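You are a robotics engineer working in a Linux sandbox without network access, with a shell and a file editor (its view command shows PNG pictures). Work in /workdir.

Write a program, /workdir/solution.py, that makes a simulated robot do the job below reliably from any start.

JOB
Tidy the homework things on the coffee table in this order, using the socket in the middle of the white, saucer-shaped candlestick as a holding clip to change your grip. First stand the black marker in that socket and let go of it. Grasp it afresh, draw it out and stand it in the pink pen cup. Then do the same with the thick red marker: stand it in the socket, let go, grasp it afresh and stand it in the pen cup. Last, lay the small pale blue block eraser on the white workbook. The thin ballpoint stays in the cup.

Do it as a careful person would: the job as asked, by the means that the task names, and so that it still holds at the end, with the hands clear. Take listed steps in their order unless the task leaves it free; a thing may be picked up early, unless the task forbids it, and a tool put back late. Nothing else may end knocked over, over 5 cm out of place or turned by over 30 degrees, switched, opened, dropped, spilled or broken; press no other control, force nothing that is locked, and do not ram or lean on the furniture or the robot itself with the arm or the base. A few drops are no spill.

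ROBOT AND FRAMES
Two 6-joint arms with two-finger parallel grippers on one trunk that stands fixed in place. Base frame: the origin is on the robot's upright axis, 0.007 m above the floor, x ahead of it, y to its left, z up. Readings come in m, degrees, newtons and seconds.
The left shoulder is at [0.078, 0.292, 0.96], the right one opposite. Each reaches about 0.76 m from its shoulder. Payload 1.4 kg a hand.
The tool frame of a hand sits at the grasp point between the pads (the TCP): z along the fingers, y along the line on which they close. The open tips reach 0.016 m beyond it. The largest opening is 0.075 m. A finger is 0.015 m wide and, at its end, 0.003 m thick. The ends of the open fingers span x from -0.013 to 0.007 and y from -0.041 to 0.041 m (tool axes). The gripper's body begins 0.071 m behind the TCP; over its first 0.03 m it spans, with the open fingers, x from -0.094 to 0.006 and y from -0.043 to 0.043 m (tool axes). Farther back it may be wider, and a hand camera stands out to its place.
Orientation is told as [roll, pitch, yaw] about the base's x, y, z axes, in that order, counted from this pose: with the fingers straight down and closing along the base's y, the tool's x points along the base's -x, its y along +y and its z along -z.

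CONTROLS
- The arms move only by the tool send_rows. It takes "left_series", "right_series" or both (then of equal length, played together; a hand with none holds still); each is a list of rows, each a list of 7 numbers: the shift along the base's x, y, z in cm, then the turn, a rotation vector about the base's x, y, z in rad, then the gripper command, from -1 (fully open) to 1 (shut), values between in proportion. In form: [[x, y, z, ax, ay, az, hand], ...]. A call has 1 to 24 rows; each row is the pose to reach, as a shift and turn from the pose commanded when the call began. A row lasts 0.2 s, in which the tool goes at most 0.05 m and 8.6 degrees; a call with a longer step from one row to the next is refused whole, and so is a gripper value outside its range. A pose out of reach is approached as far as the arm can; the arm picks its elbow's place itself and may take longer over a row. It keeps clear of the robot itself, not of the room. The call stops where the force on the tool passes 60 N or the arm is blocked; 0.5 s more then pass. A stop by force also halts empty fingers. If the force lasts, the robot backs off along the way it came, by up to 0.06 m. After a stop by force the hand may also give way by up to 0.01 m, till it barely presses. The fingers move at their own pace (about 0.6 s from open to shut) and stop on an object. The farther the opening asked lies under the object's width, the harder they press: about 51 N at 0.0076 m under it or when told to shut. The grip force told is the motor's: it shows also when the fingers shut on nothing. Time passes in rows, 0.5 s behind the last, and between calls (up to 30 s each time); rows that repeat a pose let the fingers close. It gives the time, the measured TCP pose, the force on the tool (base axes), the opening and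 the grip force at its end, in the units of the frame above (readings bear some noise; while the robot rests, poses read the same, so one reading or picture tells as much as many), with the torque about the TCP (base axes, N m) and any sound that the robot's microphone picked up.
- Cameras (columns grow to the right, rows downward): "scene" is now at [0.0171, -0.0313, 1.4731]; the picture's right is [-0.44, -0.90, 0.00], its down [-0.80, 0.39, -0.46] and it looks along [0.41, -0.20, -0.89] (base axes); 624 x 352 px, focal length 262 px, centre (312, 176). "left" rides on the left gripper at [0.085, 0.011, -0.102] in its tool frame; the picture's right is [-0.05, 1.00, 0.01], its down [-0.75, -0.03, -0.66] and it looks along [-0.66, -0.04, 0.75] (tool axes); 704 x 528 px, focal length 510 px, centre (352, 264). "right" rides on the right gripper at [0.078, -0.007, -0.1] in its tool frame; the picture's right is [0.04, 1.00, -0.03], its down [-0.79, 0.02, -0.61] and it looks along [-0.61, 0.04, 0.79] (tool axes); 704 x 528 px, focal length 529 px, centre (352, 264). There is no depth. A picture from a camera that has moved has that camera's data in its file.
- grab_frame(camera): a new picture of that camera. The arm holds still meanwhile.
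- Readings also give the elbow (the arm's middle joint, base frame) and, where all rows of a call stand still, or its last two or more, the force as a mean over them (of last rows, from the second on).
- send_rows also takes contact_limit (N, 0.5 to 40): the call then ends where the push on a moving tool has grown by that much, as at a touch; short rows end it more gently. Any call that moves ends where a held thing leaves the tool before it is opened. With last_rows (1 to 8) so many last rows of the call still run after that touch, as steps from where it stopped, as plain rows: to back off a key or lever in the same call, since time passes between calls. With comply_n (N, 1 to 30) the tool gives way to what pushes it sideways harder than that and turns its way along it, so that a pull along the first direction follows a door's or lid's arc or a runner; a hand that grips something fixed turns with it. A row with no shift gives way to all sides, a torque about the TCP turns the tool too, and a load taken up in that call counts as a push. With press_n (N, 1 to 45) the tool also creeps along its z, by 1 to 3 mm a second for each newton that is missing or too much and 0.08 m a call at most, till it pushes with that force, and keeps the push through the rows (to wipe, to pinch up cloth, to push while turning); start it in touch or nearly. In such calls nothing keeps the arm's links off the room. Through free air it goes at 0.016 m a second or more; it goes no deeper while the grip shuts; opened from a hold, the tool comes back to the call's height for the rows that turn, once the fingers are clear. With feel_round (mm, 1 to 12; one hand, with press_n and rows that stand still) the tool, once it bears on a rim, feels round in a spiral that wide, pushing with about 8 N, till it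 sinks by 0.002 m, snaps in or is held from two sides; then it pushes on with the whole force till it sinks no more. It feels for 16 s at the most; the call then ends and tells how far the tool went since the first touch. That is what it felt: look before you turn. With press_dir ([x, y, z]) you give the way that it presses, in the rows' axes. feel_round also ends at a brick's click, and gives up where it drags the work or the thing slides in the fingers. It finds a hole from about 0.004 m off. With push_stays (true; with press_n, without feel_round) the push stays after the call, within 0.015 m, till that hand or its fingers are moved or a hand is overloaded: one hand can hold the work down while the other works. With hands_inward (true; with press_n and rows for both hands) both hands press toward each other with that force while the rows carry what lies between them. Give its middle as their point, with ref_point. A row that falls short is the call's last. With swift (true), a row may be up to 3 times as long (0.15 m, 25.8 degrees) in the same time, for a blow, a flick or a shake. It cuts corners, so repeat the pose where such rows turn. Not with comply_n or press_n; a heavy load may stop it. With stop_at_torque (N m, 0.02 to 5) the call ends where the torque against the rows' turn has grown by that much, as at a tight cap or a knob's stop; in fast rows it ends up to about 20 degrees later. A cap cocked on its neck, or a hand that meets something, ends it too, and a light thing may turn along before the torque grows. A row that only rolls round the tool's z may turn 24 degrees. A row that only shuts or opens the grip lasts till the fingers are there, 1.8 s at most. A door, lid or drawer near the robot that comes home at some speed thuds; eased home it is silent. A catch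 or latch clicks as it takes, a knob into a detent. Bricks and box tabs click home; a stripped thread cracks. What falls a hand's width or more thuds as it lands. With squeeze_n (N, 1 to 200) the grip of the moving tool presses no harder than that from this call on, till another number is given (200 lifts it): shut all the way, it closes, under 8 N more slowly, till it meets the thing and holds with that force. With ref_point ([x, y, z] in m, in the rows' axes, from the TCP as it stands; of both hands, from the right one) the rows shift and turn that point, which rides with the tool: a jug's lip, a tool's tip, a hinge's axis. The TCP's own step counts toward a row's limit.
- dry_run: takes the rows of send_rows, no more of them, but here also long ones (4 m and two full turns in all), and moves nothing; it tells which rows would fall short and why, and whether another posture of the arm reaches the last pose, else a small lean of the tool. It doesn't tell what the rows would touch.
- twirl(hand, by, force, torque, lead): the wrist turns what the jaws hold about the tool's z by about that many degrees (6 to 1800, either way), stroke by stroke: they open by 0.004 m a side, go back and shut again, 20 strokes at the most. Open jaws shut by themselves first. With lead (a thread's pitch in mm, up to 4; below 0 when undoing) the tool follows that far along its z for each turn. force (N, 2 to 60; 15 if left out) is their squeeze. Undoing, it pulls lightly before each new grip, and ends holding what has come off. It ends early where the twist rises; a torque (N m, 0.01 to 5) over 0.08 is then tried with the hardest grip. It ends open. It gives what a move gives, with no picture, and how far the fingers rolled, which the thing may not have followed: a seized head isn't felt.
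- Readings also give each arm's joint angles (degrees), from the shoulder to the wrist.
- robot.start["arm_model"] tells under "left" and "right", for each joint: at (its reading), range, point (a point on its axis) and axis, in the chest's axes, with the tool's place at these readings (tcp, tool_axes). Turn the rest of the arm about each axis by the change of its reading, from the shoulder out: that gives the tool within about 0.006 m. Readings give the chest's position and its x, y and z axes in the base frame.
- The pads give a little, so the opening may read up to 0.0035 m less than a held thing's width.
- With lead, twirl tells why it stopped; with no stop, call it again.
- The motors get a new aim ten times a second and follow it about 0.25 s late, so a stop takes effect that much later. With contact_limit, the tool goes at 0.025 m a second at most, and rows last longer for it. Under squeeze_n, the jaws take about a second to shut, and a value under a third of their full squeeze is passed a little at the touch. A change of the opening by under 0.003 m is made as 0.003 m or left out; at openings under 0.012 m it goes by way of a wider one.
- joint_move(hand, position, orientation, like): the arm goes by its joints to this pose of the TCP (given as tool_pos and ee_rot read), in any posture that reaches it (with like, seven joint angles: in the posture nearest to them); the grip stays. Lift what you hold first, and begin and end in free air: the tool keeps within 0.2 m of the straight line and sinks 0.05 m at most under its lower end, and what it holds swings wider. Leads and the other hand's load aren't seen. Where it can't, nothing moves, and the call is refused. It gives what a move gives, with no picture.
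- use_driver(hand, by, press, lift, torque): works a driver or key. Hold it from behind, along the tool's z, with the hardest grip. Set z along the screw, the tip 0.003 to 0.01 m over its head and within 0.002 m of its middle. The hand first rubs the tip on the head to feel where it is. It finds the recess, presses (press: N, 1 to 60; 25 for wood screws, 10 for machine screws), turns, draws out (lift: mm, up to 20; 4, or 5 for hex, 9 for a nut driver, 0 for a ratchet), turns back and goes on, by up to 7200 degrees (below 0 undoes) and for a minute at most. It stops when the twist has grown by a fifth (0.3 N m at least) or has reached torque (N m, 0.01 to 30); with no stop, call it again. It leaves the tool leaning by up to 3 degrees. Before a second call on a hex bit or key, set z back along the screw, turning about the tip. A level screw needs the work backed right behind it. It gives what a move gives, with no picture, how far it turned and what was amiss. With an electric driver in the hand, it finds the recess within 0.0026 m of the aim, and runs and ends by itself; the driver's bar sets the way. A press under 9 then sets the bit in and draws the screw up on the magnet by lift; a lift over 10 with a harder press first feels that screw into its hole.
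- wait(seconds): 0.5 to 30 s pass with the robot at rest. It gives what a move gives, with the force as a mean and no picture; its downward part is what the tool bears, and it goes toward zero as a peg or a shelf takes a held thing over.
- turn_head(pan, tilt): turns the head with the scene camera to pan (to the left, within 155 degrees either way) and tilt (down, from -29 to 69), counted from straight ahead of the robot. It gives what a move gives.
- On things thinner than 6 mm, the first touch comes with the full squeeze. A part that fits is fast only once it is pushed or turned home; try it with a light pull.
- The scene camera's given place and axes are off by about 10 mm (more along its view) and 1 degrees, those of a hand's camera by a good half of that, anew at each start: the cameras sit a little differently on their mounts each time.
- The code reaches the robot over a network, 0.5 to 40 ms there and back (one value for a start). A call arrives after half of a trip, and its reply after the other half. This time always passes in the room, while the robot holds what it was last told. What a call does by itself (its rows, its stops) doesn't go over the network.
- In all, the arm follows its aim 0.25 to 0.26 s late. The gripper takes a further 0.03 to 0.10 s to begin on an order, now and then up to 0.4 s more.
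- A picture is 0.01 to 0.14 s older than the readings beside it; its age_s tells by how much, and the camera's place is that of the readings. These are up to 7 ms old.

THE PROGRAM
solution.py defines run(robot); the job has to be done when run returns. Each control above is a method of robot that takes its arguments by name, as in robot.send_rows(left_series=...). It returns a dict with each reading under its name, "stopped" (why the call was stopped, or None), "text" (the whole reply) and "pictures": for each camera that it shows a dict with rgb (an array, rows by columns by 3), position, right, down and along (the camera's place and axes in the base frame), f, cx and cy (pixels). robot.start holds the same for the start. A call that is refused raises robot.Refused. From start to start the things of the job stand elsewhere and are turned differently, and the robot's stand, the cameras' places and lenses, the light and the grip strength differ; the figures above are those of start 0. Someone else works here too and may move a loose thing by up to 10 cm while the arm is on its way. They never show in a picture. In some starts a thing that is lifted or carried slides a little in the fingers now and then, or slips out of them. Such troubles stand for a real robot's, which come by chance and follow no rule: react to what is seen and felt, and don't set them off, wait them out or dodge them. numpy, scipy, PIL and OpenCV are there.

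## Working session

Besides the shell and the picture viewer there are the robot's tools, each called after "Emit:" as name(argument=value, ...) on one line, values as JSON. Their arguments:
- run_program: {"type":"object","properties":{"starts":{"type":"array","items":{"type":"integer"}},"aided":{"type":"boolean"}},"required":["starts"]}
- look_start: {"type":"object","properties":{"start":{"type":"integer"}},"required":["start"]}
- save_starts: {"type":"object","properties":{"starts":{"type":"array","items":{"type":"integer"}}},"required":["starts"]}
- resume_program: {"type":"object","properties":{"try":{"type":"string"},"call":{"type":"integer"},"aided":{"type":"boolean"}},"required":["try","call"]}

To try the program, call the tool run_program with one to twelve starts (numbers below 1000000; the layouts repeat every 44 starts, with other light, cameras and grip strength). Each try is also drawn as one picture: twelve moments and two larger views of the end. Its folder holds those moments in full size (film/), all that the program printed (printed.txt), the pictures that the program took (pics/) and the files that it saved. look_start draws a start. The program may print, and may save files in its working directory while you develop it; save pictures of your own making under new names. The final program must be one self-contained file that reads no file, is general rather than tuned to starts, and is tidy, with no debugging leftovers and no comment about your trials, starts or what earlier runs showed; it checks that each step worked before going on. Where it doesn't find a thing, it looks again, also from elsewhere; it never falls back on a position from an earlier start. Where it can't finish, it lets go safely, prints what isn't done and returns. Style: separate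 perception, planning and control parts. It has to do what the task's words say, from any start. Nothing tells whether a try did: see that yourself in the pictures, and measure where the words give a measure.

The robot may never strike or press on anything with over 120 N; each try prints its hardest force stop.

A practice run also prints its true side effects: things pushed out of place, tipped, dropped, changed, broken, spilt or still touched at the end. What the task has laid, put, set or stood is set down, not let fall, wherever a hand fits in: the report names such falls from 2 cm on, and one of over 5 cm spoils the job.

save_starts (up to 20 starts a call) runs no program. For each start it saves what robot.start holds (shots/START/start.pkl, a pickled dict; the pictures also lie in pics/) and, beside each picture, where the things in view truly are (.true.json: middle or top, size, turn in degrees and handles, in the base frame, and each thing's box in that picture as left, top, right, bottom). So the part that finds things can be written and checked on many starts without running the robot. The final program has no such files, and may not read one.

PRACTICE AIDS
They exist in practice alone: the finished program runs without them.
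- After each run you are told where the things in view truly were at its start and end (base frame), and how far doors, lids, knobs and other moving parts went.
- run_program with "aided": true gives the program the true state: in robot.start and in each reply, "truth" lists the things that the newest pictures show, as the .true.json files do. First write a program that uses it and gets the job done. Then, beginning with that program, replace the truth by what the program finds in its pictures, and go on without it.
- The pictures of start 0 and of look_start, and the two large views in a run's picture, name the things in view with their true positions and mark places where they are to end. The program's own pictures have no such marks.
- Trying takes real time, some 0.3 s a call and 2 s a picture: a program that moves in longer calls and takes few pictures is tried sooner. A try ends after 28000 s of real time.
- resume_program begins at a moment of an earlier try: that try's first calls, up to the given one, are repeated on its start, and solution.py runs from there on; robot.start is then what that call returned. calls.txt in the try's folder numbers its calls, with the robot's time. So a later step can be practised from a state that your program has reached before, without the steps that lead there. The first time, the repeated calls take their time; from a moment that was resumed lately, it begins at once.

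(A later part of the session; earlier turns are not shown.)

```bash
cd /workdir/dev && cat parts/p1_geometry.py parts/p2b_pens.py
```

```text
"""Tidy the homework things on the coffee table.

Each marker is stood in the candlestick's socket, let go, grasped afresh and stood in the pen
cup; then the eraser is laid on the workbook.

Parts: geometry, kinematics, perception, planning, control, and the job itself.
Lengths are in metres, angles in radians, poses are 4x4 matrices; most functions also take stacks.
"""
import contextlib
import copy
import functools
import itertools

import cv2
import numpy as np
from scipy import ndimage
from scipy.interpolate import RegularGridInterpolator
from scipy.spatial import KDTree
from scipy.spatial.transform import Rotation

# ======================================================================================
# Geometry
# ======================================================================================

X, Y, Z = np.eye(3)
DEG = np.pi / 180
LEVEL = np.array([1.0, 1.0, 0.0])


def norm(v):
    return np.linalg.norm(v, axis=-1)


def dot(a, b):
    return (a * b).sum(-1)


def unit(v):
    return v / np.maximum(norm(v), 1e-12)[..., None]


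def times(amount, direction):
    return np.asarray(amount, float)[..., None] * direction


def heading(angle):
    return times(np.cos(angle), X) + times(np.sin(angle), Y)


def frame(rotation, origin):
    rotation, origin = np.asarray(rotation), np.asarray(origin)
    pose = np.zeros(np.broadcast_shapes(rotation.shape[:-2], origin.shape[:-1]) + (4, 4))
    pose[..., :3, :3], pose[..., :3, 3], pose[..., 3, 3] = rotation, origin, 1
    return pose


def shift(offset):
    return frame(np.eye(3), offset)


def turn(vector):
    vector = np.array(vector, float)
    rotation = Rotation.from_rotvec(vector.reshape(-1, 3)).as_matrix()
    return frame(rotation.reshape(vector.shape + (3,)), np.zeros(3))


def turn_of(pose):
    return Rotation.from_matrix(pose[..., :3, :3]).as_rotvec()


def swing(a, b):
    """The shortest turn that takes direction a to direction b."""
    normal = np.cross(a, b)
    return turn(times(np.arctan2(norm(normal), dot(a, b)), unit(normal)))


def nudge(twist):
    return shift(twist[..., :3]) @ turn(twist[..., 3:])


def origin(pose):
    return pose[..., :3, 3]


def axis(pose, index):
    return pose[..., :3, index]


def inverse(pose):
    rotation = np.swapaxes(pose[..., :3, :3], -1, -2)
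    return frame(rotation, -dot(rotation, origin(pose)[..., None, :]))


def place(pose, points):
    return points @ np.swapaxes(pose[..., :3, :3], -1, -2) + origin(pose)[..., None, :]


def segment_distance(points, a, b):
    offset, length = points - a, norm(b - a)
    along = offset @ unit(b - a)
    nearest = np.clip(along, 0, length)
    return np.sqrt(abs(np.einsum('...i,...i', offset, offset) + nearest * (nearest - 2 * along)))


def disc(radius, step):
    """Level points that fill a circle."""
    ticks = np.arange(-int(radius / step), int(radius / step) + 1) * step
    points = np.stack(grid(ticks, ticks, 0), -1)
    return points[norm(points) <= radius]


def grid(*values):
    """Every combination of the given values, as one flat array for each."""
    return [v.ravel() for v in np.meshgrid(*values, indexing='ij')]


def in_batches(function, *stacks, size=1500):
    """The function's results for long stacks, worked out piece by piece to save memory."""
    return np.concatenate([function(*(stack[first:first + size] for stack in stacks))
                           for first in range(0, len(stacks[0]), size)])


# ======================================================================================
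# Kinematics. Joints: azimuth, shoulder, elbow, wrist pitch, wrist yaw, roll.
# ======================================================================================

SIDES = {'left': 1, 'right': -1}
ARM_ROOT = np.array([0.06, 0.30, 0.96])
SHOULDER, UPPER_ARM, FOREARM, WRIST = 0.02, 0.264, 0.2522, 0.074
TCP = np.array([0.044, 0.0, 0.1663])
STAND_EDGE_X, STAND_Z = 0.16, 0.88
FULLY_OPEN = 0.075

# How far an arm can swing inward before it meets the stand, by shoulder and elbow angle (degrees).
INWARD_LIMIT = RegularGridInterpolator(
    ((30, 50, 70, 80, 92, 95, 98, 101, 104, 110, 116), (15, 39, 51, 75, 99, 111, 123)),
    np.array([(85, 85, 85, 80, 74, 69, 66), (76, 77, 77, 73, 71, 64, 55), (76, 75, 75, 69, 62, 55, 45),
              (76, 73, 71, 67, 61, 54, 38), (74, 71, 70, 66, 61, 55, 35), (73, 70, 69, 64, 58, 55, 35),
              (73, 69, 68, 60, 55, 54, 35), (71, 68, 61, 57, 54, 53, 36), (58, 60, 58, 55, 53, 52, 37),
              (53, 54, 54, 54, 52, 50, 45), (50, 51, 51, 51, 49, 48, 46)], float),
    bounds_error=False, fill_value=None)

MASSES, HAND_MIDDLE = (0, 1.2, 0.7, 0.4, 0, 1.0), np.array([-0.035, 0, -0.1])
USUAL_MOMENTS = np.array([1, 1.2, 0.5, 0.17, 0.066, 0.009])
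BEND = np.array([0, 4, 4, 9, 5, 2]) / 1000
PLAY = np.array([0, 0, 0.5, 2, 2, 0]) / 1000
BACKLASH = np.array([2.2, 0.6, 0, 0, 0, 0]) / 1000
ROOT_LEAN = -0.016


class Linkage:
    """The geometry of one arm, whose root and joints may be off from what the robot takes them to be."""

    def __init__(self, side, root_error=np.eye(4), joint_error=0.0):
        self.side, self.joint_error = side, joint_error
        self.root = shift(ARM_ROOT * [1, SIDES[side], 1]) @ root_error

    def frames(self, q):
        """The poses of shoulder, elbow, wrist, flange and tool."""
        q = np.moveaxis(np.asarray(q), -1, 0)
        shoulder = self.root @ turn(times(q[0], Z)) @ shift(SHOULDER * X)
        elbow = shoulder @ turn(times(q[1], Y)) @ shift(UPPER_ARM * Z)
        wrist = elbow @ turn(times(q[2], Y)) @ shift(FOREARM * Z)
        flange = wrist @ turn(times(q[3], Y)) @ shift(WRIST * Z)
        tool = flange @ turn(times(q[4], -X)) @ turn(times(q[5], Z)) @ shift(TCP)
        return shoulder, elbow, wrist, flange, tool

    def tool(self, q):
        return self.frames(q)[-1]

    def joints(self, tool):
        """Joint angles for a tool pose; beyond the reach the elbow comes out straight."""
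        tool = inverse(self.root) @ tool
        x, z, flange = axis(tool, 0), axis(tool, 2), origin(tool @ shift(-TCP))
        azimuth = np.arctan2(flange[..., 1], flange[..., 0])
        ahead, aside = heading(azimuth), heading(azimuth + np.pi / 2)
        pitch = np.arctan2(dot(z, ahead), z[..., 2]) % (2 * np.pi)
        out = dot(flange, ahead) - SHOULDER - WRIST * np.sin(pitch)
        up = flange[..., 2] - WRIST * np.cos(pitch)
        bend = (out ** 2 + up ** 2 - UPPER_ARM ** 2 - FOREARM ** 2) / (2 * UPPER_ARM * FOREARM)
        elbow = np.arccos(np.clip(bend, -1, 1))
        shoulder = np.arctan2(out, up) - np.arctan2(FOREARM * np.sin(elbow),
                                                    UPPER_ARM + FOREARM * np.cos(elbow))
        across = unit(aside - times(dot(aside, z), z))
        roll = np.arctan2(dot(x, across), dot(x, np.cross(across, z)))
        yaw = np.arcsin(np.clip(dot(z, aside), -1, 1))
        return np.stack([azimuth, shoulder, elbow, pitch - shoulder - elbow, yaw, roll], -1)

    def margin(self, q):
        """Roughly how far the tool can still go before a joint ends or the arm meets the stand."""
        azimuth, shoulder, elbow, pitch, yaw, roll = np.moveaxis(q - self.joint_error, -1, 0) / DEG
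        straightest = np.minimum(q[..., 2], elbow * DEG)
        stretch = (UPPER_ARM + FOREARM) * (1 - np.cos(straightest / 2)) - 0.002 - 0.03 * (straightest <= 0)
        inward_limit = INWARD_LIMIT((shoulder + 1, elbow + 0.5))
        ends = [0.22 * (inward_limit + SIDES[self.side] * azimuth), 0.25 * (100 - abs(azimuth)),
                0.25 * (118 - shoulder), 0.25 * (shoulder + 5), 0.25 * (125 - elbow),
                0.15 * (88 - abs(pitch - 13.8)), 0.15 * (80 - abs(yaw)), 0.12 * (119 - abs(roll))]
        return np.minimum(stretch, np.min(ends, 0) * DEG)

    def droop(self, q):
        """How far the joints bend and drop through their play under the arm's own weight."""
        shoulder, elbow, wrist, flange, tool = self.frames(q)
        points = [origin(f) for f in (shoulder, elbow, wrist, flange, flange, tool @ shift(HAND_MIDDLE))]
        hinges = [axis(elbow, 1)] * 3 + [-axis(flange, 0), axis(tool, 2)]
        moments = [0 * shoulder[..., 0, 0]]
        for i, hinge in enumerate(hinges):
            lever = sum(mass * (point - points[i]) for mass, point in zip(MASSES[i:], points[i:]))
            moments.append(dot(np.cross(lever, -Z), hinge))
        loads = np.stack(moments, -1) / USUAL_MOMENTS
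        return BEND * loads + PLAY * np.tanh(loads / 0.08)


# ======================================================================================
# Perception, 3: pens. They are glossy and mirror their surroundings, so they are known by
# their edges alone, whichever side is lighter: both flanks, both ends and the cap's groove.
# ======================================================================================

def facing_pose(body, view):
    """A pen's pose in the camera's axes, spun so that its x points toward the camera."""
    pose = inverse(view.camera()) @ body.pose(view)
    middle, along = origin(pose), axis(pose, 2)
    front = unit(times(dot(middle, along), along) - middle)
    return frame(np.stack([front, np.cross(along, front), along], -1), middle)


def broadside(facing):
    """How much a view of a pen counts: nothing from its end, fully from a little aside."""
    return np.clip(-6 * dot(unit(origin(facing)), axis(facing, 0)) - 0.3, 0, 1)


def pen_contrast(body, views):
    """How a pen stands out from both its sides: a rough measure that bears a few millimetres' error."""
    z, y = grid(np.linspace(-0.4, 0.45, 10) * body.kind.length, np.array([-1.5, -0.5, 0.5, 1.5]) * body.kind.radius)
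    total = 0
    for view in views:
        facing = facing_pose(body, view)
        pixels = view.pixels(place(facing, times(y, Y) + times(z, Z))).reshape(-1, 10, 4, 2)
        left, inner, right = norm(np.diff(sample(view.colours()[0], pixels), axis=2)).T
        contrast = np.maximum(np.minimum(left, right) - 0.3 * inner, 0) * view.shows(pixels.mean(2)).T
        total = total + (0.5 + 0.5 * broadside(facing)) * np.sqrt(saturate(contrast / 4).mean(0))
    return total


def pen_edges(body, view):
    """How clearly the picture shows each piece of the flanks, and each of the three marks."""
    facing = facing_pose(body, view)
    middle, along = origin(facing), axis(facing, 2)
    way = unit(view.pixels(middle + 0.001 * along) - view.pixels(middle))[..., None, None, :]
    marks = body.kind.marks
    hidden_face = marks[:, :1, 2] * (dot(middle, along)[..., None, None] + marks[:, :1, 2]) > 0
    marks = np.where((hidden_face | [[False], [True], [False]])[..., None], marks, marks * [-1, 1, 1])

    def clearness(groups, normal, play):
        points = place(facing[..., None, :, :], groups)
        pixels = view.pixels(points)
        shown = view.shows(pixels)
        share = (shown / np.maximum(shown.sum(-1, keepdims=True), 5)).astype(np.float32)[..., None, :]
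        play = np.clip(0.00045 * view.focal / points[..., 2:].mean(-2, keepdims=True), play, 2.2)
        best = 0
        for step, weight in ((-play, 0.75), (0, 1), (play, 0.75)):
            slopes = [share @ sample(s, pixels + step * normal) for s in view.colours()[1]]
            slope = np.stack(slopes, -1)[..., 0, :, :]
            across, aslant = norm(dot(slope, normal)), norm(dot(slope, normal[..., ::-1] * [1, -1]))
            best = np.maximum(best, weight * (across - aslant))
        return np.where(shown.mean(-1) > 0.35, saturate(best / 1.5), np.nan)

    return clearness(body.kind.flanks, way[..., ::-1] * [1, -1], 0.9), clearness(marks, way, 1.5)


def pen_likeness(body, views):
    """From 0 to 1, how much the pictures look like the pen at its present pose."""
    total = weights = 0
    for view in views:
        weight = broadside(facing_pose(body, view))
        flanks, marks = (np.log((0.12 + np.nan_to_num(clear, nan=0.25)) / 0.37).mean(-1)
                         for clear in pen_edges(body, view))
        total = total + weight * (flanks + body.mark_share * (marks - flanks))
        weights = weights + weight
    return 0.37 * np.exp(total / np.maximum(weights, 0.6 * len(views))) - 0.12


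def pen_colour(body, views, from_part=-0.45):
    """The share of a pen that has its colour, from a part of its length above the middle on."""
    z, y = grid(np.linspace(from_part, 0.46, 8) * body.kind.length, np.linspace(-0.5, 0.5, 5) * body.kind.radius)
    shares = []
    for view in views:
        pixels = view.pixels(place(facing_pose(body, view), times(y, Y) + times(z, Z)))
        pixels = pixels.reshape(pixels.shape[:-2] + (8, 5, 2))
        coloured = body.kind.colour(*np.moveaxis(sample(view.rgb, pixels).astype(np.float32), -1, 0))
        shares.append(np.where(view.shows(pixels[..., 2, :]), coloured, 0.5).mean(-1))
    return np.mean(shares, 0)


def climb(body, views, *searches):
    """Move a pen to where it looks most alike; a search maps its errors' indices to (span, step)."""
    def likeness_at(errors):
        body.error.value = errors
        return pen_likeness(body, views)

    for search in searches:
        offsets = [[0.0]] * 6
        for index, (span, step) in search.items():
            offsets[index] = np.arange(-span, span + step / 2, step)
        trials = body.error.value + np.stack(grid(*offsets), -1)
        likeness = in_batches(likeness_at, trials)
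        best = (likeness - 0.02 * np.log1p(norm(trials / body.error.sigma) ** 2)).argmax()
        body.error.value, body.score = trials[best], likeness[best]
    return body


def most_alike(bodies, least):
    return max([body for body in bodies if body.score > least], key=lambda body: body.score, default=None)


# A pen's errors: shifts along its x (down, as it lies), y (aside) and z, and turns about x and y.
SINK, ASIDE, SLIDE, VEER, PITCH = range(5)
ACROSS = {ASIDE: (0.009, 0.0006), VEER: (3 * DEG, 0.5 * DEG)}
ACROSS_FINELY = {ASIDE: (0.0015, 0.00025), VEER: (1.25 * DEG, 0.25 * DEG)}
LENGTHWISE = {SLIDE: (0.09, 0.001)}
SHIFT_FINELY = {SINK: (0.002, 0.001), ASIDE: (0.001, 0.0005), SLIDE: (0.004, 0.0005)}
PITCH_FINELY = {SINK: (0.003, 0.0005), PITCH: (2 * DEG, 0.25 * DEG)}
SETTLED = {PITCH: (1.2 * DEG, 0.2 * DEG), SLIDE: (0.003, 0.001)}
IN_THE_FINGERS = {PITCH: (16 * DEG, 0.4 * DEG), SLIDE: (0.05, 0.0008)}


def measure_held(load, views):
    """How a pen sits in the fingers: as it was grasped, unless it is plainly seen to have slid."""
    views = [view.duplicate() for view in views]
    for view in views:
        view.hide_hand(margin=0)
        for edge in view.known_edges:
            cv2.polylines(view.free, [edge.round().astype(np.int32)], True, 0, 7)
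    steady = climb(Held(load.kind, load.local()), views, ACROSS_FINELY, SETTLED, ACROSS_FINELY)
    slid = climb(Held(load.kind, load.local()), views,
                 ACROSS_FINELY, IN_THE_FINGERS, ACROSS_FINELY, PITCH_FINELY, SHIFT_FINELY)
    return slid if slid.score > steady.score + 0.08 and lower_end_clearness(slid, views) > 0.4 else steady


def lower_end_clearness(body, views):
    return max(np.nan_to_num(pen_edges(body, view)[1][0]) for view in views)
```

```bash
cd /workdir/dev && cat parts/p2_fit.py
```

```text
# ======================================================================================
# Perception, 1: what is estimated
# ======================================================================================

class Unknown:
    """Numbers that are estimated, with a prior belief that they are near zero."""

    def __init__(self, *sigma):
        self.sigma = np.maximum(sigma, 1e-7)
        self.value = np.zeros(len(sigma))


def lathe(*profile):
    """Corner points of a convex solid of revolution about z, from (radius, height) pairs."""
    ring = heading(np.linspace(0, 2 * np.pi, 36, endpoint=False))
    return np.vstack([radius * ring + height * Z for radius, height in profile])


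def block(length, width, height):
    return np.array(list(itertools.product((-.5, .5), (-.5, .5), (0, 1)))) * [length, width, height]


class Kind:
    """What a thing looks like: its convex shape, the cue that shows its edge, its colour test."""

    def __init__(self, name, corners, cue, colour, size_sigma=(0.005, 0.005), yaw_step=180):
        self.name, self.corners, self.cue, self.colour = name, corners, cue, colour
        self.size = Unknown(*size_sigma)
        self.size_axes = [0, 1, 2] if len(size_sigma) == 3 else [0, 0, 1]
        self.yaws = np.arange(0, 180, yaw_step) * DEG
        self.rest = np.eye(4)

    def sized(self, points):
        return points * (1 + self.size.value[..., None, self.size_axes])

    def extent(self):
        return np.ptp(self.sized(self.corners), axis=0)


class Pen(Kind):
    """A pen's z runs from its middle to its cap; at rest it lies along x."""

    def __init__(self, name, length, radius, cue, colour):
        stations, radii = np.array([-0.5, 0.22, 0.5]) * length, np.array([0.92, 1, 0.62]) * radius
        super().__init__(name, lathe(*zip(radii, stations)), cue, colour, (0.03, 0.003), yaw_step=1.5)
        self.length, self.radius = length, radius
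        self.rest = shift(radius * Z) @ turn(np.pi / 2 * Y)
        z = np.linspace(-0.485, 0.485, 40).reshape(4, 1, 10) * length
        y = np.where(z < stations[1], 0.93 * radius, np.interp(z, stations, radii)) * [[1], [-1]]
        self.flanks = (times(y, Y) + times(z, Z)).reshape(8, 10, 3)
        arc = heading(np.linspace(-40, 40, 7) * DEG)
        self.marks = radii[:, None, None] * arc + times(stations, Z)[:, None]


def whitish(r, g, b):
    return np.min([r, g, b], 0) > np.maximum(45, 0.6 * np.max([r, g, b], 0))


def reddish(r, g, b):
    return r > 1.15 * g + 10


def pale_blue(r, g, b):
    return (b > 50) & (b > 0.98 * r) & (g > 0.98 * r)


def partly_black(r, g, b):
    """For rows of pixels across a pen, which mirrors other colours on most of its width."""
    return ((r < 1.15 * g + 8) & (b < 1.4 * g + 8) & (g < 170)).any(-1)


def red_not_black(r, g, b):
    return reddish(r, g, b).any(-1) & ~partly_black(r, g, b)


def any_colour(r, g, b):
    return r >= 0


CANDLESTICK = Kind('candlestick', lathe((0.0584, 0.009)), 'white', whitish)
SOCKET = Kind('socket', place(shift(0.033 * Z) @ turn(-0.19 * Y), lathe((0.011, 0))), 'dark', any_colour)
CUP = Kind('pen cup', lathe((0.0355, 0.0515), (0.0431, 0.125)), 'red', reddish)
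WORKBOOK = Kind('workbook', block(0.297, 0.21, 0.014), 'white', whitish, (0.01, 0.01, 0.01), 1.5)
ERASER = Kind('eraser', block(0.060, 0.0225, 0.026), 'blue', pale_blue, (0.06, 0.07, 0.07), 6)
BLACK = Pen('black marker', 0.215, 0.0075, 'bluish', partly_black)
RED = Pen('red marker', 0.185, 0.0075, 'red', red_not_black)
BALLPOINT = Pen('ballpoint', 0.175, 0.004, 'dark', lambda r, g, b: any_colour(r, g, b).any(-1))

SOCKET_FLOOR, SOCKET_TOP = 0.005, 0.035
CUP_FLOOR, CUP_TOP, CUP_FLOOR_RADIUS, CUP_TOP_RADIUS = 0.004, 0.125, 0.0215, 0.040


class Table:
    """The table top; its height is measured, starting from that of a usual coffee table."""

    def __init__(self):
        self.error = Unknown(0.04)

    def height(self):
        return 0.43 + self.error.value[..., 0]

    def pose(self, view=None):
        return shift(times(self.height(), Z))

    def unknowns(self):
        return [self.error]


class InHand:
    """The carrier of whatever rides with the hand that takes the picture."""

    def pose(self, view):
        return view.tool()

    def unknowns(self):
        return []


class Body:
    """A thing whose pose on its carrier is known up to an error that is estimated."""

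    def __init__(self, kind, carrier, guess, sigma):
        self.kind, self.carrier, self.guess, self.error = kind, carrier, guess, Unknown(*sigma)
        self.cue, self.score = kind.cue, 0.0
        self.mark_share = 0.15 if isinstance(carrier, Body) else 0.5

    def local(self):
        return self.guess @ nudge(self.error.value)

    def pose(self, view=None):
        return self.carrier.pose(view) @ self.local()

    def position(self):
        return origin(self.pose())

    def corners(self):
        return place(self.pose(), self.kind.sized(self.kind.corners))

    def in_camera(self, view, points):
        return place(inverse(view.camera()) @ self.pose(view), self.kind.sized(points))

    def unknowns(self):
        return [self.error, self.kind.size, *self.carrier.unknowns()]

    def silhouette(self, pixels):
        """Indices of the corners along the outline, given the corners' pixels."""
        hull = cv2.convexHull(pixels.astype(np.float32), returnPoints=False)[:, 0]
        return np.r_[hull, hull[0]]


class Held(Body):
    """A thing between the pads: it can slide along them and turn about their line."""

    def __init__(self, kind, held):
        self.pivot = frame(held[:3, :3], 0.006 * Z)
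        sigma = [0.0012, 0.0005, 0.0025, 0.7 * DEG, 1 * DEG, 0]
        super().__init__(kind, InHand(), inverse(self.pivot) @ held, sigma)

    def local(self):
        return self.pivot @ nudge(self.error.value) @ self.guess

    def grip(self):
        """The tool's pose in the frame at a pen's lower end."""
        return shift(self.kind.length / 2 * Z) @ inverse(self.local())


class Finger(Body):
    """A finger's outline as the hand's own camera sees it: outer edge, tip, inner edge."""

    EDGE = np.array([(6.1, 20.9, -47), (5.9, 7, -13.2), (5.4, 2.7, 13.7), (5, 1.3, 15),
                     (3.8, 0.1, 14.6), (-4.3, -0.6, 12.6), (-19.6, 0.2, -0.2), (-45, 2, -28)]) / 1000

    def __init__(self, sign, opening):
        edge = (self.EDGE + opening / 2 * Y) * [1, sign, 1]
        super().__init__(Kind('finger', edge, 'steady', any_colour), InHand(), np.eye(4), np.zeros(6))

    def silhouette(self, pixels):
        return np.arange(len(pixels))


# ======================================================================================
# Perception, 2: pictures, and the fitting of outlines to their edges
# ======================================================================================

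# Each cue turns a picture into one in which a thing is lighter than its ground,
# scaled so that a faint edge has a slope of about 1: (function of r, g, b; blur in pixels).
CUES = {
    'white': (lambda r, g, b: np.minimum(g, b) / 7, 0.7),
    'red': (lambda r, g, b: (r - g) / 5, 0.7),
    'blue': (lambda r, g, b: (1.6 * b - 0.6 * r) / 6, 0.7),
    'bluish': (lambda r, g, b: np.log((b + 15) / (r + 15)) / 0.007, 1.2),
    'blue on white': (lambda r, g, b: np.log((b + 15) / (r + 15)) / 0.02, 0.9),
    'dark': (lambda r, g, b: -np.log(r + g + 2 * b + 80) / 0.05, 0.7),
}
CUE_ON_PAPER = {'blue': 'blue on white', 'bluish': 'dark', 'red': 'red'}


def sample(image, pixels, mode=cv2.INTER_LINEAR):
    count = pixels.size // 2
    where = np.zeros((count // 256 + 1, 256, 2), np.float32)
    where.reshape(-1, 2)[:count] = np.clip(pixels, -9999, 9999).reshape(-1, 2)
    values = cv2.remap(image, where, None, mode).reshape((-1,) + image.shape[2:])
    return values[:count].reshape(pixels.shape[:-1] + image.shape[2:])


def slopes_of(image):
    return np.dstack([cv2.Sobel(image, -1, 1, 0), cv2.Sobel(image, -1, 0, 1)]) / 8


def edge_strength(across, along):
    """The slope across an outline, as far as the picture's edge runs the outline's way."""
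    return np.maximum(across - 1.5 * abs(along), 0)


def saturate(strength):
    return strength / (strength + 1)


class View:
    """One picture; subclasses know where its camera was."""

    def __init__(self, picture):
        self.rgb, self.focal = picture['rgb'], picture['f']
        self.centre = np.array([picture['cx'], picture['cy']]) - 0.5
        axes = Rotation.from_matrix(np.transpose([picture[k] for k in ('right', 'down', 'along')]))
        self.told = frame(axes.as_matrix(), picture['position'])
        self.free = np.pad(np.ones(np.subtract(self.rgb.shape[:2], 4), np.uint8), 2)
        self.known_edges = []

    def pixels(self, points):
        return points[..., :2] / np.maximum(points[..., 2:], 0.01) * self.focal + self.centre

    def project(self, points):
        return self.pixels(place(inverse(self.camera()), points))

    def rays(self, pixels):
        """Directions in the camera's axes."""
        return unit(np.concatenate([(pixels - self.centre) / self.focal, 0 * pixels[..., :1] + 1], -1))

    def on_level(self, pixels, height):
        camera = self.camera()
        rays = self.rays(pixels) @ camera[:3, :3].T
        return origin(camera) + times((height - camera[2, 3]) / np.minimum(rays[..., 2], -0.05), rays)

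    def shows(self, pixels):
        return sample(self.free, pixels, cv2.INTER_NEAREST) > 0

    @functools.lru_cache(maxsize=10)
    def cue(self, name):
        """The cue's picture and its slopes."""
        function, blur = CUES[name]
        image = cv2.GaussianBlur(function(*cv2.split(self.rgb.astype(np.float32))), (0, 0), blur)
        return image, slopes_of(image)

    @functools.lru_cache(maxsize=4)
    def colours(self):
        """Lightness and two hues, and their slopes along the rows and along the columns."""
        r, g, b = cv2.split(np.log(self.rgb.astype(np.float32) + 18))
        parts = ((r + g + b) / 0.11, 0.6), ((r - g) / 0.05, 1.0), ((b - r) / 0.02, 1.2)
        image = np.dstack([cv2.GaussianBlur(part, (0, 0), blur) for part, blur in parts])
        return image, [np.ascontiguousarray(slopes) for slopes in np.dsplit(slopes_of(image), 2)]

    def duplicate(self):
        """The same view with a mask of its own."""
        view = copy.copy(self)
        view.free = self.free.copy()
        return view

    def hide(self, pixels, margin):
        polygon = [np.clip(pixels, -9999, 9999).round().astype(np.int32)]
        cv2.fillPoly(self.free, polygon, 0)
        cv2.polylines(self.free, polygon, True, 0, 2 * margin)


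class SceneView(View):
    def __init__(self, picture, mount_error):
        super().__init__(picture)
        self.mount_error, self.slack = mount_error, Unknown(*[0.003] * 3, *[0.2 * DEG] * 3)

    def camera(self):
        return self.told @ nudge(self.mount_error.value + self.slack.value)

    def unknowns(self):
        return [self.mount_error, self.slack]


class Calibration:
    """How an arm's root, its joints and its camera's mount differ from what the robot tells."""

    def __init__(self, side):
        self.nominal, self.done = Linkage(side), False
        self.root_error = Unknown(0.009, 0.003, 0.003, 0.003, 0.006, 0.003)
        self.joint_error = Unknown(*np.array([1, 1.3, 2.2, 3.5, 2, 3]) * DEG)
        self.mount_error = Unknown(0.006, 0.006, 0.012, *[0.6 * DEG] * 3)

    def linkage(self):
        root_error = nudge(self.root_error.value) @ turn(ROOT_LEAN * Y)
        return Linkage(self.nominal.side, root_error, self.joint_error.value)

    def unknowns(self):
        return [self.root_error, self.joint_error, self.mount_error]


class HandView(View):
    def __init__(self, picture, calibration, told_joints, backlash, opening):
        super().__init__(picture)
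        self.calibration, self.opening = calibration, opening
        self.joints = told_joints + backlash + calibration.nominal.droop(told_joints)
        self.told_mount = inverse(calibration.nominal.tool(told_joints)) @ self.told
        self.slack = Unknown(*[0.06 * DEG] * 6)

    def tool(self):
        error = self.calibration.joint_error.value + self.slack.value
        return self.calibration.linkage().tool(self.joints + error)

    def mount(self):
        return self.told_mount @ nudge(self.calibration.mount_error.value)

    def camera(self):
        return self.tool() @ self.mount()

    def unknowns(self):
        return self.calibration.unknowns() + [self.slack]

    def hide_hand(self, margin=3):
        """Mask the hand and nothing else."""
        self.free = np.pad(np.ones(np.subtract(self.rgb.shape[:2], 4), np.uint8), 2)
        base = np.array([(-0.075, 0.002, -0.06), (0.006, 0, -0.08), (0.006, 0.028, -0.07)])
        finger = np.vstack([Finger.EDGE, base]) + (self.opening / 2 + 0.001 * (margin == 0)) * Y
        body = np.array([(6, -70, -67), (6, 70, -67), (6, 70, -120), (6, -70, -120)]) / 1000
        for part in (finger, finger * [1, -1, 1], body):
            self.hide(self.pixels(place(inverse(self.mount()), part)), margin)


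class Outline:
    """Points on a body's silhouette in one view, and the picture's edges that match them."""

    def __init__(self, body, view):
        self.body, self.view = body, view
        corners = body.kind.corners
        seen = body.in_camera(view, corners)
        pixels = view.pixels(seen)
        order = body.silhouette(pixels)
        sides = np.diff(pixels[order], axis=0)
        way = np.r_[0, np.cumsum(norm(np.diff(seen[order], axis=0)))]
        count = int(np.clip(norm(sides).sum() / 2.5, 32, 200))
        at = np.interp((np.arange(count) + 0.5) / count * way[-1], way, np.arange(len(way)))
        side, part = at.astype(int), (at % 1)[:, None]
        a, b = order[side], order[side + 1]
        self.points = corners[a] + part * (corners[b] - corners[a])
        self.pixels = view.pixels(seen[a] + part * (seen[b] - seen[a]))
        self.normals = unit(sides[side, ::-1] * [1, -1])
        self.visible = view.shows(self.pixels)
        self.weights = np.zeros(count)

    def strength(self, pixels):
        """How strong an edge like the outline's the picture has at these pixels."""
        cue = self.body.cue
        slope = sample(self.view.cue(cue)[1], pixels)
        across, along = (ndimage.uniform_filter1d(dot(slope, direction), 3, mode='wrap')
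                         for direction in (-self.normals, self.normals[:, ::-1] * [1, -1]))
        return edge_strength(abs(across) if cue == 'steady' else across, along) * self.view.shows(pixels)

    def support(self, faint=1.0):
        """From 0 to 1, how well each point lies on an edge, with the unknowns as they are now."""
        return saturate(self.strength(self.view.pixels(self.body.in_camera(self.view, self.points))) / faint)

    def match(self, reach):
        """Move each point along its normal to the best edge within reach."""
        steps = np.linspace(-reach, reach, 25)
        strength = self.strength(self.pixels + steps[:, None, None] * self.normals)
        best = (np.sqrt(strength) * (1 - 0.25 * (steps[:, None] / reach) ** 2)).argmax(0)
        self.pixels = self.pixels + times(steps[best], self.normals)
        self.weights = saturate(strength.T[np.arange(len(best)), best]) * self.visible
        return self

    def score(self, reach=1.0):
        """From 0 to 1, how much of the visible outline, on all its sides, lies on edges."""
        if self.visible.mean() < 0.15:
            return 0.0
        steps = np.linspace(-reach, reach, 2 * int(np.ceil(reach)) + 1)
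        support = saturate(self.strength(self.pixels + steps[:, None, None] * self.normals).max(0))
        support, normals = support[self.visible], self.normals[self.visible]
        lopsided = norm((support - support.mean()) @ normals) / len(support)
        return (support.mean() - 0.7 * lopsided) * min(1, 0.6 + 0.6 * self.visible.mean())

    def has_its_colour(self):
        seen = self.pixels[self.visible]
        if len(seen) < 5:
            return False
        inside = 0.65 * seen + 0.35 * seen.mean(0)
        colours = sample(self.view.rgb, inside).astype(float)
        return self.body.kind.colour(*colours.T).mean() > 0.4

    def misfit(self):
        return dot(self.view.pixels(self.body.in_camera(self.view, self.points)) - self.pixels,
                   self.normals)

    def unknowns(self):
        return self.body.unknowns() + self.view.unknowns()


def linearise(function, unknowns, step=1e-6):
    """The function's value and its slopes, from one call on a stack of changed unknowns."""
    values = [u.value for u in unknowns]
    count = sum(map(len, values))
    changes = np.split(step * np.eye(count + 1, count, -1), np.cumsum([len(v) for v in values]), 1)
    for u, change in zip(unknowns, changes):
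        u.value = u.value + change
    result = function()
    for u, value in zip(unknowns, values):
        u.value = value
    return result[0], (result[1:] - result[0]) / step


def adjust(outlines, unknowns, tolerance, rounds=2):
    """Robust least squares: change the unknowns so that the outlines lie on their edges."""
    ends = np.cumsum([len(u.value) for u in unknowns])
    columns = {u: np.arange(end - len(u.value), end) for u, end in zip(unknowns, ends)}
    sigma = np.concatenate([u.sigma for u in unknowns])
    for _ in range(rounds):
        matrix = np.eye(len(sigma))
        pull = -np.concatenate([u.value for u in unknowns]) / sigma
        for outline in outlines:
            used = [u for u in outline.unknowns() if u in columns]
            misfit, slopes = linearise(outline.misfit, used)
            index = np.concatenate([columns[u] for u in used])
            slopes = slopes * sigma[index, None]
            weights = 0.2 * outline.weights / (1 + (misfit / tolerance) ** 2) ** 2
            matrix[np.ix_(index, index)] += (slopes * weights) @ slopes.T
            pull[index] -= (slopes * weights) @ misfit
        step = np.linalg.solve(matrix, pull) * sigma
        for u in unknowns:
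            u.value = u.value + step[columns[u]]


def fit(bodies, views, unknowns, reaches=(6, 4, 2.5, 2)):
    """Pull the bodies' outlines onto the pictures' edges; gives the matched outlines."""
    for reach in reaches:
        outlines = [Outline(body, view).match(reach) for body in bodies for view in views]
        adjust(outlines, unknowns, reach)
    for outline in outlines:
        outline.weights = outline.weights / (1 + (outline.misfit() / 1.5) ** 2) ** 2
    return outlines


def best_fit(bodies, views, least):
    """Fit each of these guesses to the views; gives the one that fits best, if well enough."""
    best = None
    for body in bodies:
        fit([body], views, [body.error])
        outlines = [Outline(body, view) for view in views]
        body.score = np.mean([o.score() * o.has_its_colour() for o in outlines])
        if body.score > least:
            best, least = body, body.score
    return best


def fit_fingers(views):
    """Find the camera's mount from the open fingers, the only edges that all views share."""
    doubled = 0
    for view in views:
        slope = view.cue('dark')[1] @ [1, 1j]
        doubled = doubled + slope ** 2 / (abs(slope) ** 2 + 0.3) / len(views)
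    slope = 12 * np.sqrt(doubled) * abs(doubled) ** 1.5
    steady = np.dstack([slope.real, slope.imag]).astype(np.float32)
    view = views[0].duplicate()
    view.cue = lambda name: (None, steady)
    fingers = [Finger(sign, view.opening) for sign in (1, -1)]
    error = view.calibration.mount_error
    outlines = [Outline(finger, view) for finger in fingers]
    across = np.arange(-0.016, 0.0161, 0.0008)
    trials = []
    for depth in np.arange(-0.03, 0.031, 0.003):
        error.value = np.stack(grid(across, across, depth, 0, 0, 0), -1)
        support = sum(outline.support().mean(-1) for outline in outlines)
        trials.append((support.max(), tuple(error.value[support.argmax()])))
    error.value = np.array(max(trials)[1])
    return fit(fingers, [view], [error], reaches=(5, 4, 3, 2, 2))


def sweep(view, make, centre, radius, count):
    """The best few places and turns on the table for an outline, as bodies made by `make`."""
    first = make(centre, 0.0)
    corners = first.corners()
    level, reach = corners[:, 2].mean(), norm(np.ptp(corners, axis=0))
    centre = np.r_[centre[:2], level]
    cell = max(0.0016, 0.7 * norm(centre - origin(view.camera())) / view.focal)
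    inner, border = int(radius / cell), int(0.6 * reach / cell)
    ticks = np.arange(-inner - border, inner + border + 1) * cell
    pixels = view.project(centre + times(ticks[None, :], X) + times(ticks[:, None], Y))
    slope = slopes_of(sample(view.cue(first.cue)[0], pixels))
    free = cv2.erode(view.shows(pixels).astype(np.float32), np.ones((3, 3)))
    edges = []
    for c, s, _ in heading(np.arange(24) * 15 * DEG).tolist():
        strength = edge_strength(-c * slope[..., 0] - s * slope[..., 1], s * slope[..., 0] - c * slope[..., 1])
        edges.append(saturate(strength) * free)
    size = 2 * inner + 1
    scores = []
    for yaw in first.kind.yaws:
        spots = view.on_level(Outline(make(centre, yaw), view).pixels, level) - centre
        normals = np.cross(Z, np.roll(spots, -1, 0) - np.roll(spots, 1, 0))
        bins = np.round(np.arctan2(normals[:, 1], normals[:, 0]) / (15 * DEG)).astype(int) % 24
        halves = (spots @ heading(yaw + np.pi / 2) > 0).astype(int)
        cells = np.clip(np.round(spots / cell).astype(int) + border, 0, 2 * border)
        support, seen = np.zeros((2, 2, size, size), np.float32)
        for i in np.linspace(0, len(spots) - 1, 48).astype(int):
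            window = np.s_[cells[i, 1]:cells[i, 1] + size, cells[i, 0]:cells[i, 0] + size]
            support[halves[i]] += edges[bins[i]][window]
            seen[halves[i]] += free[window]
        support /= seen + 8
        scores.append(support[0] * support[1])
    scores = np.array(scores)
    top = scores.max(0)
    rows, columns = np.nonzero((top == ndimage.maximum_filter(top, 9)) & (top > 0.02))
    order = np.argsort(-top[rows, columns])[:count]
    return [make(centre + cell * np.array([c - inner, r - inner, 0]), first.kind.yaws[scores[:, r, c].argmax()])
            for r, c in zip(rows[order], columns[order])]
```

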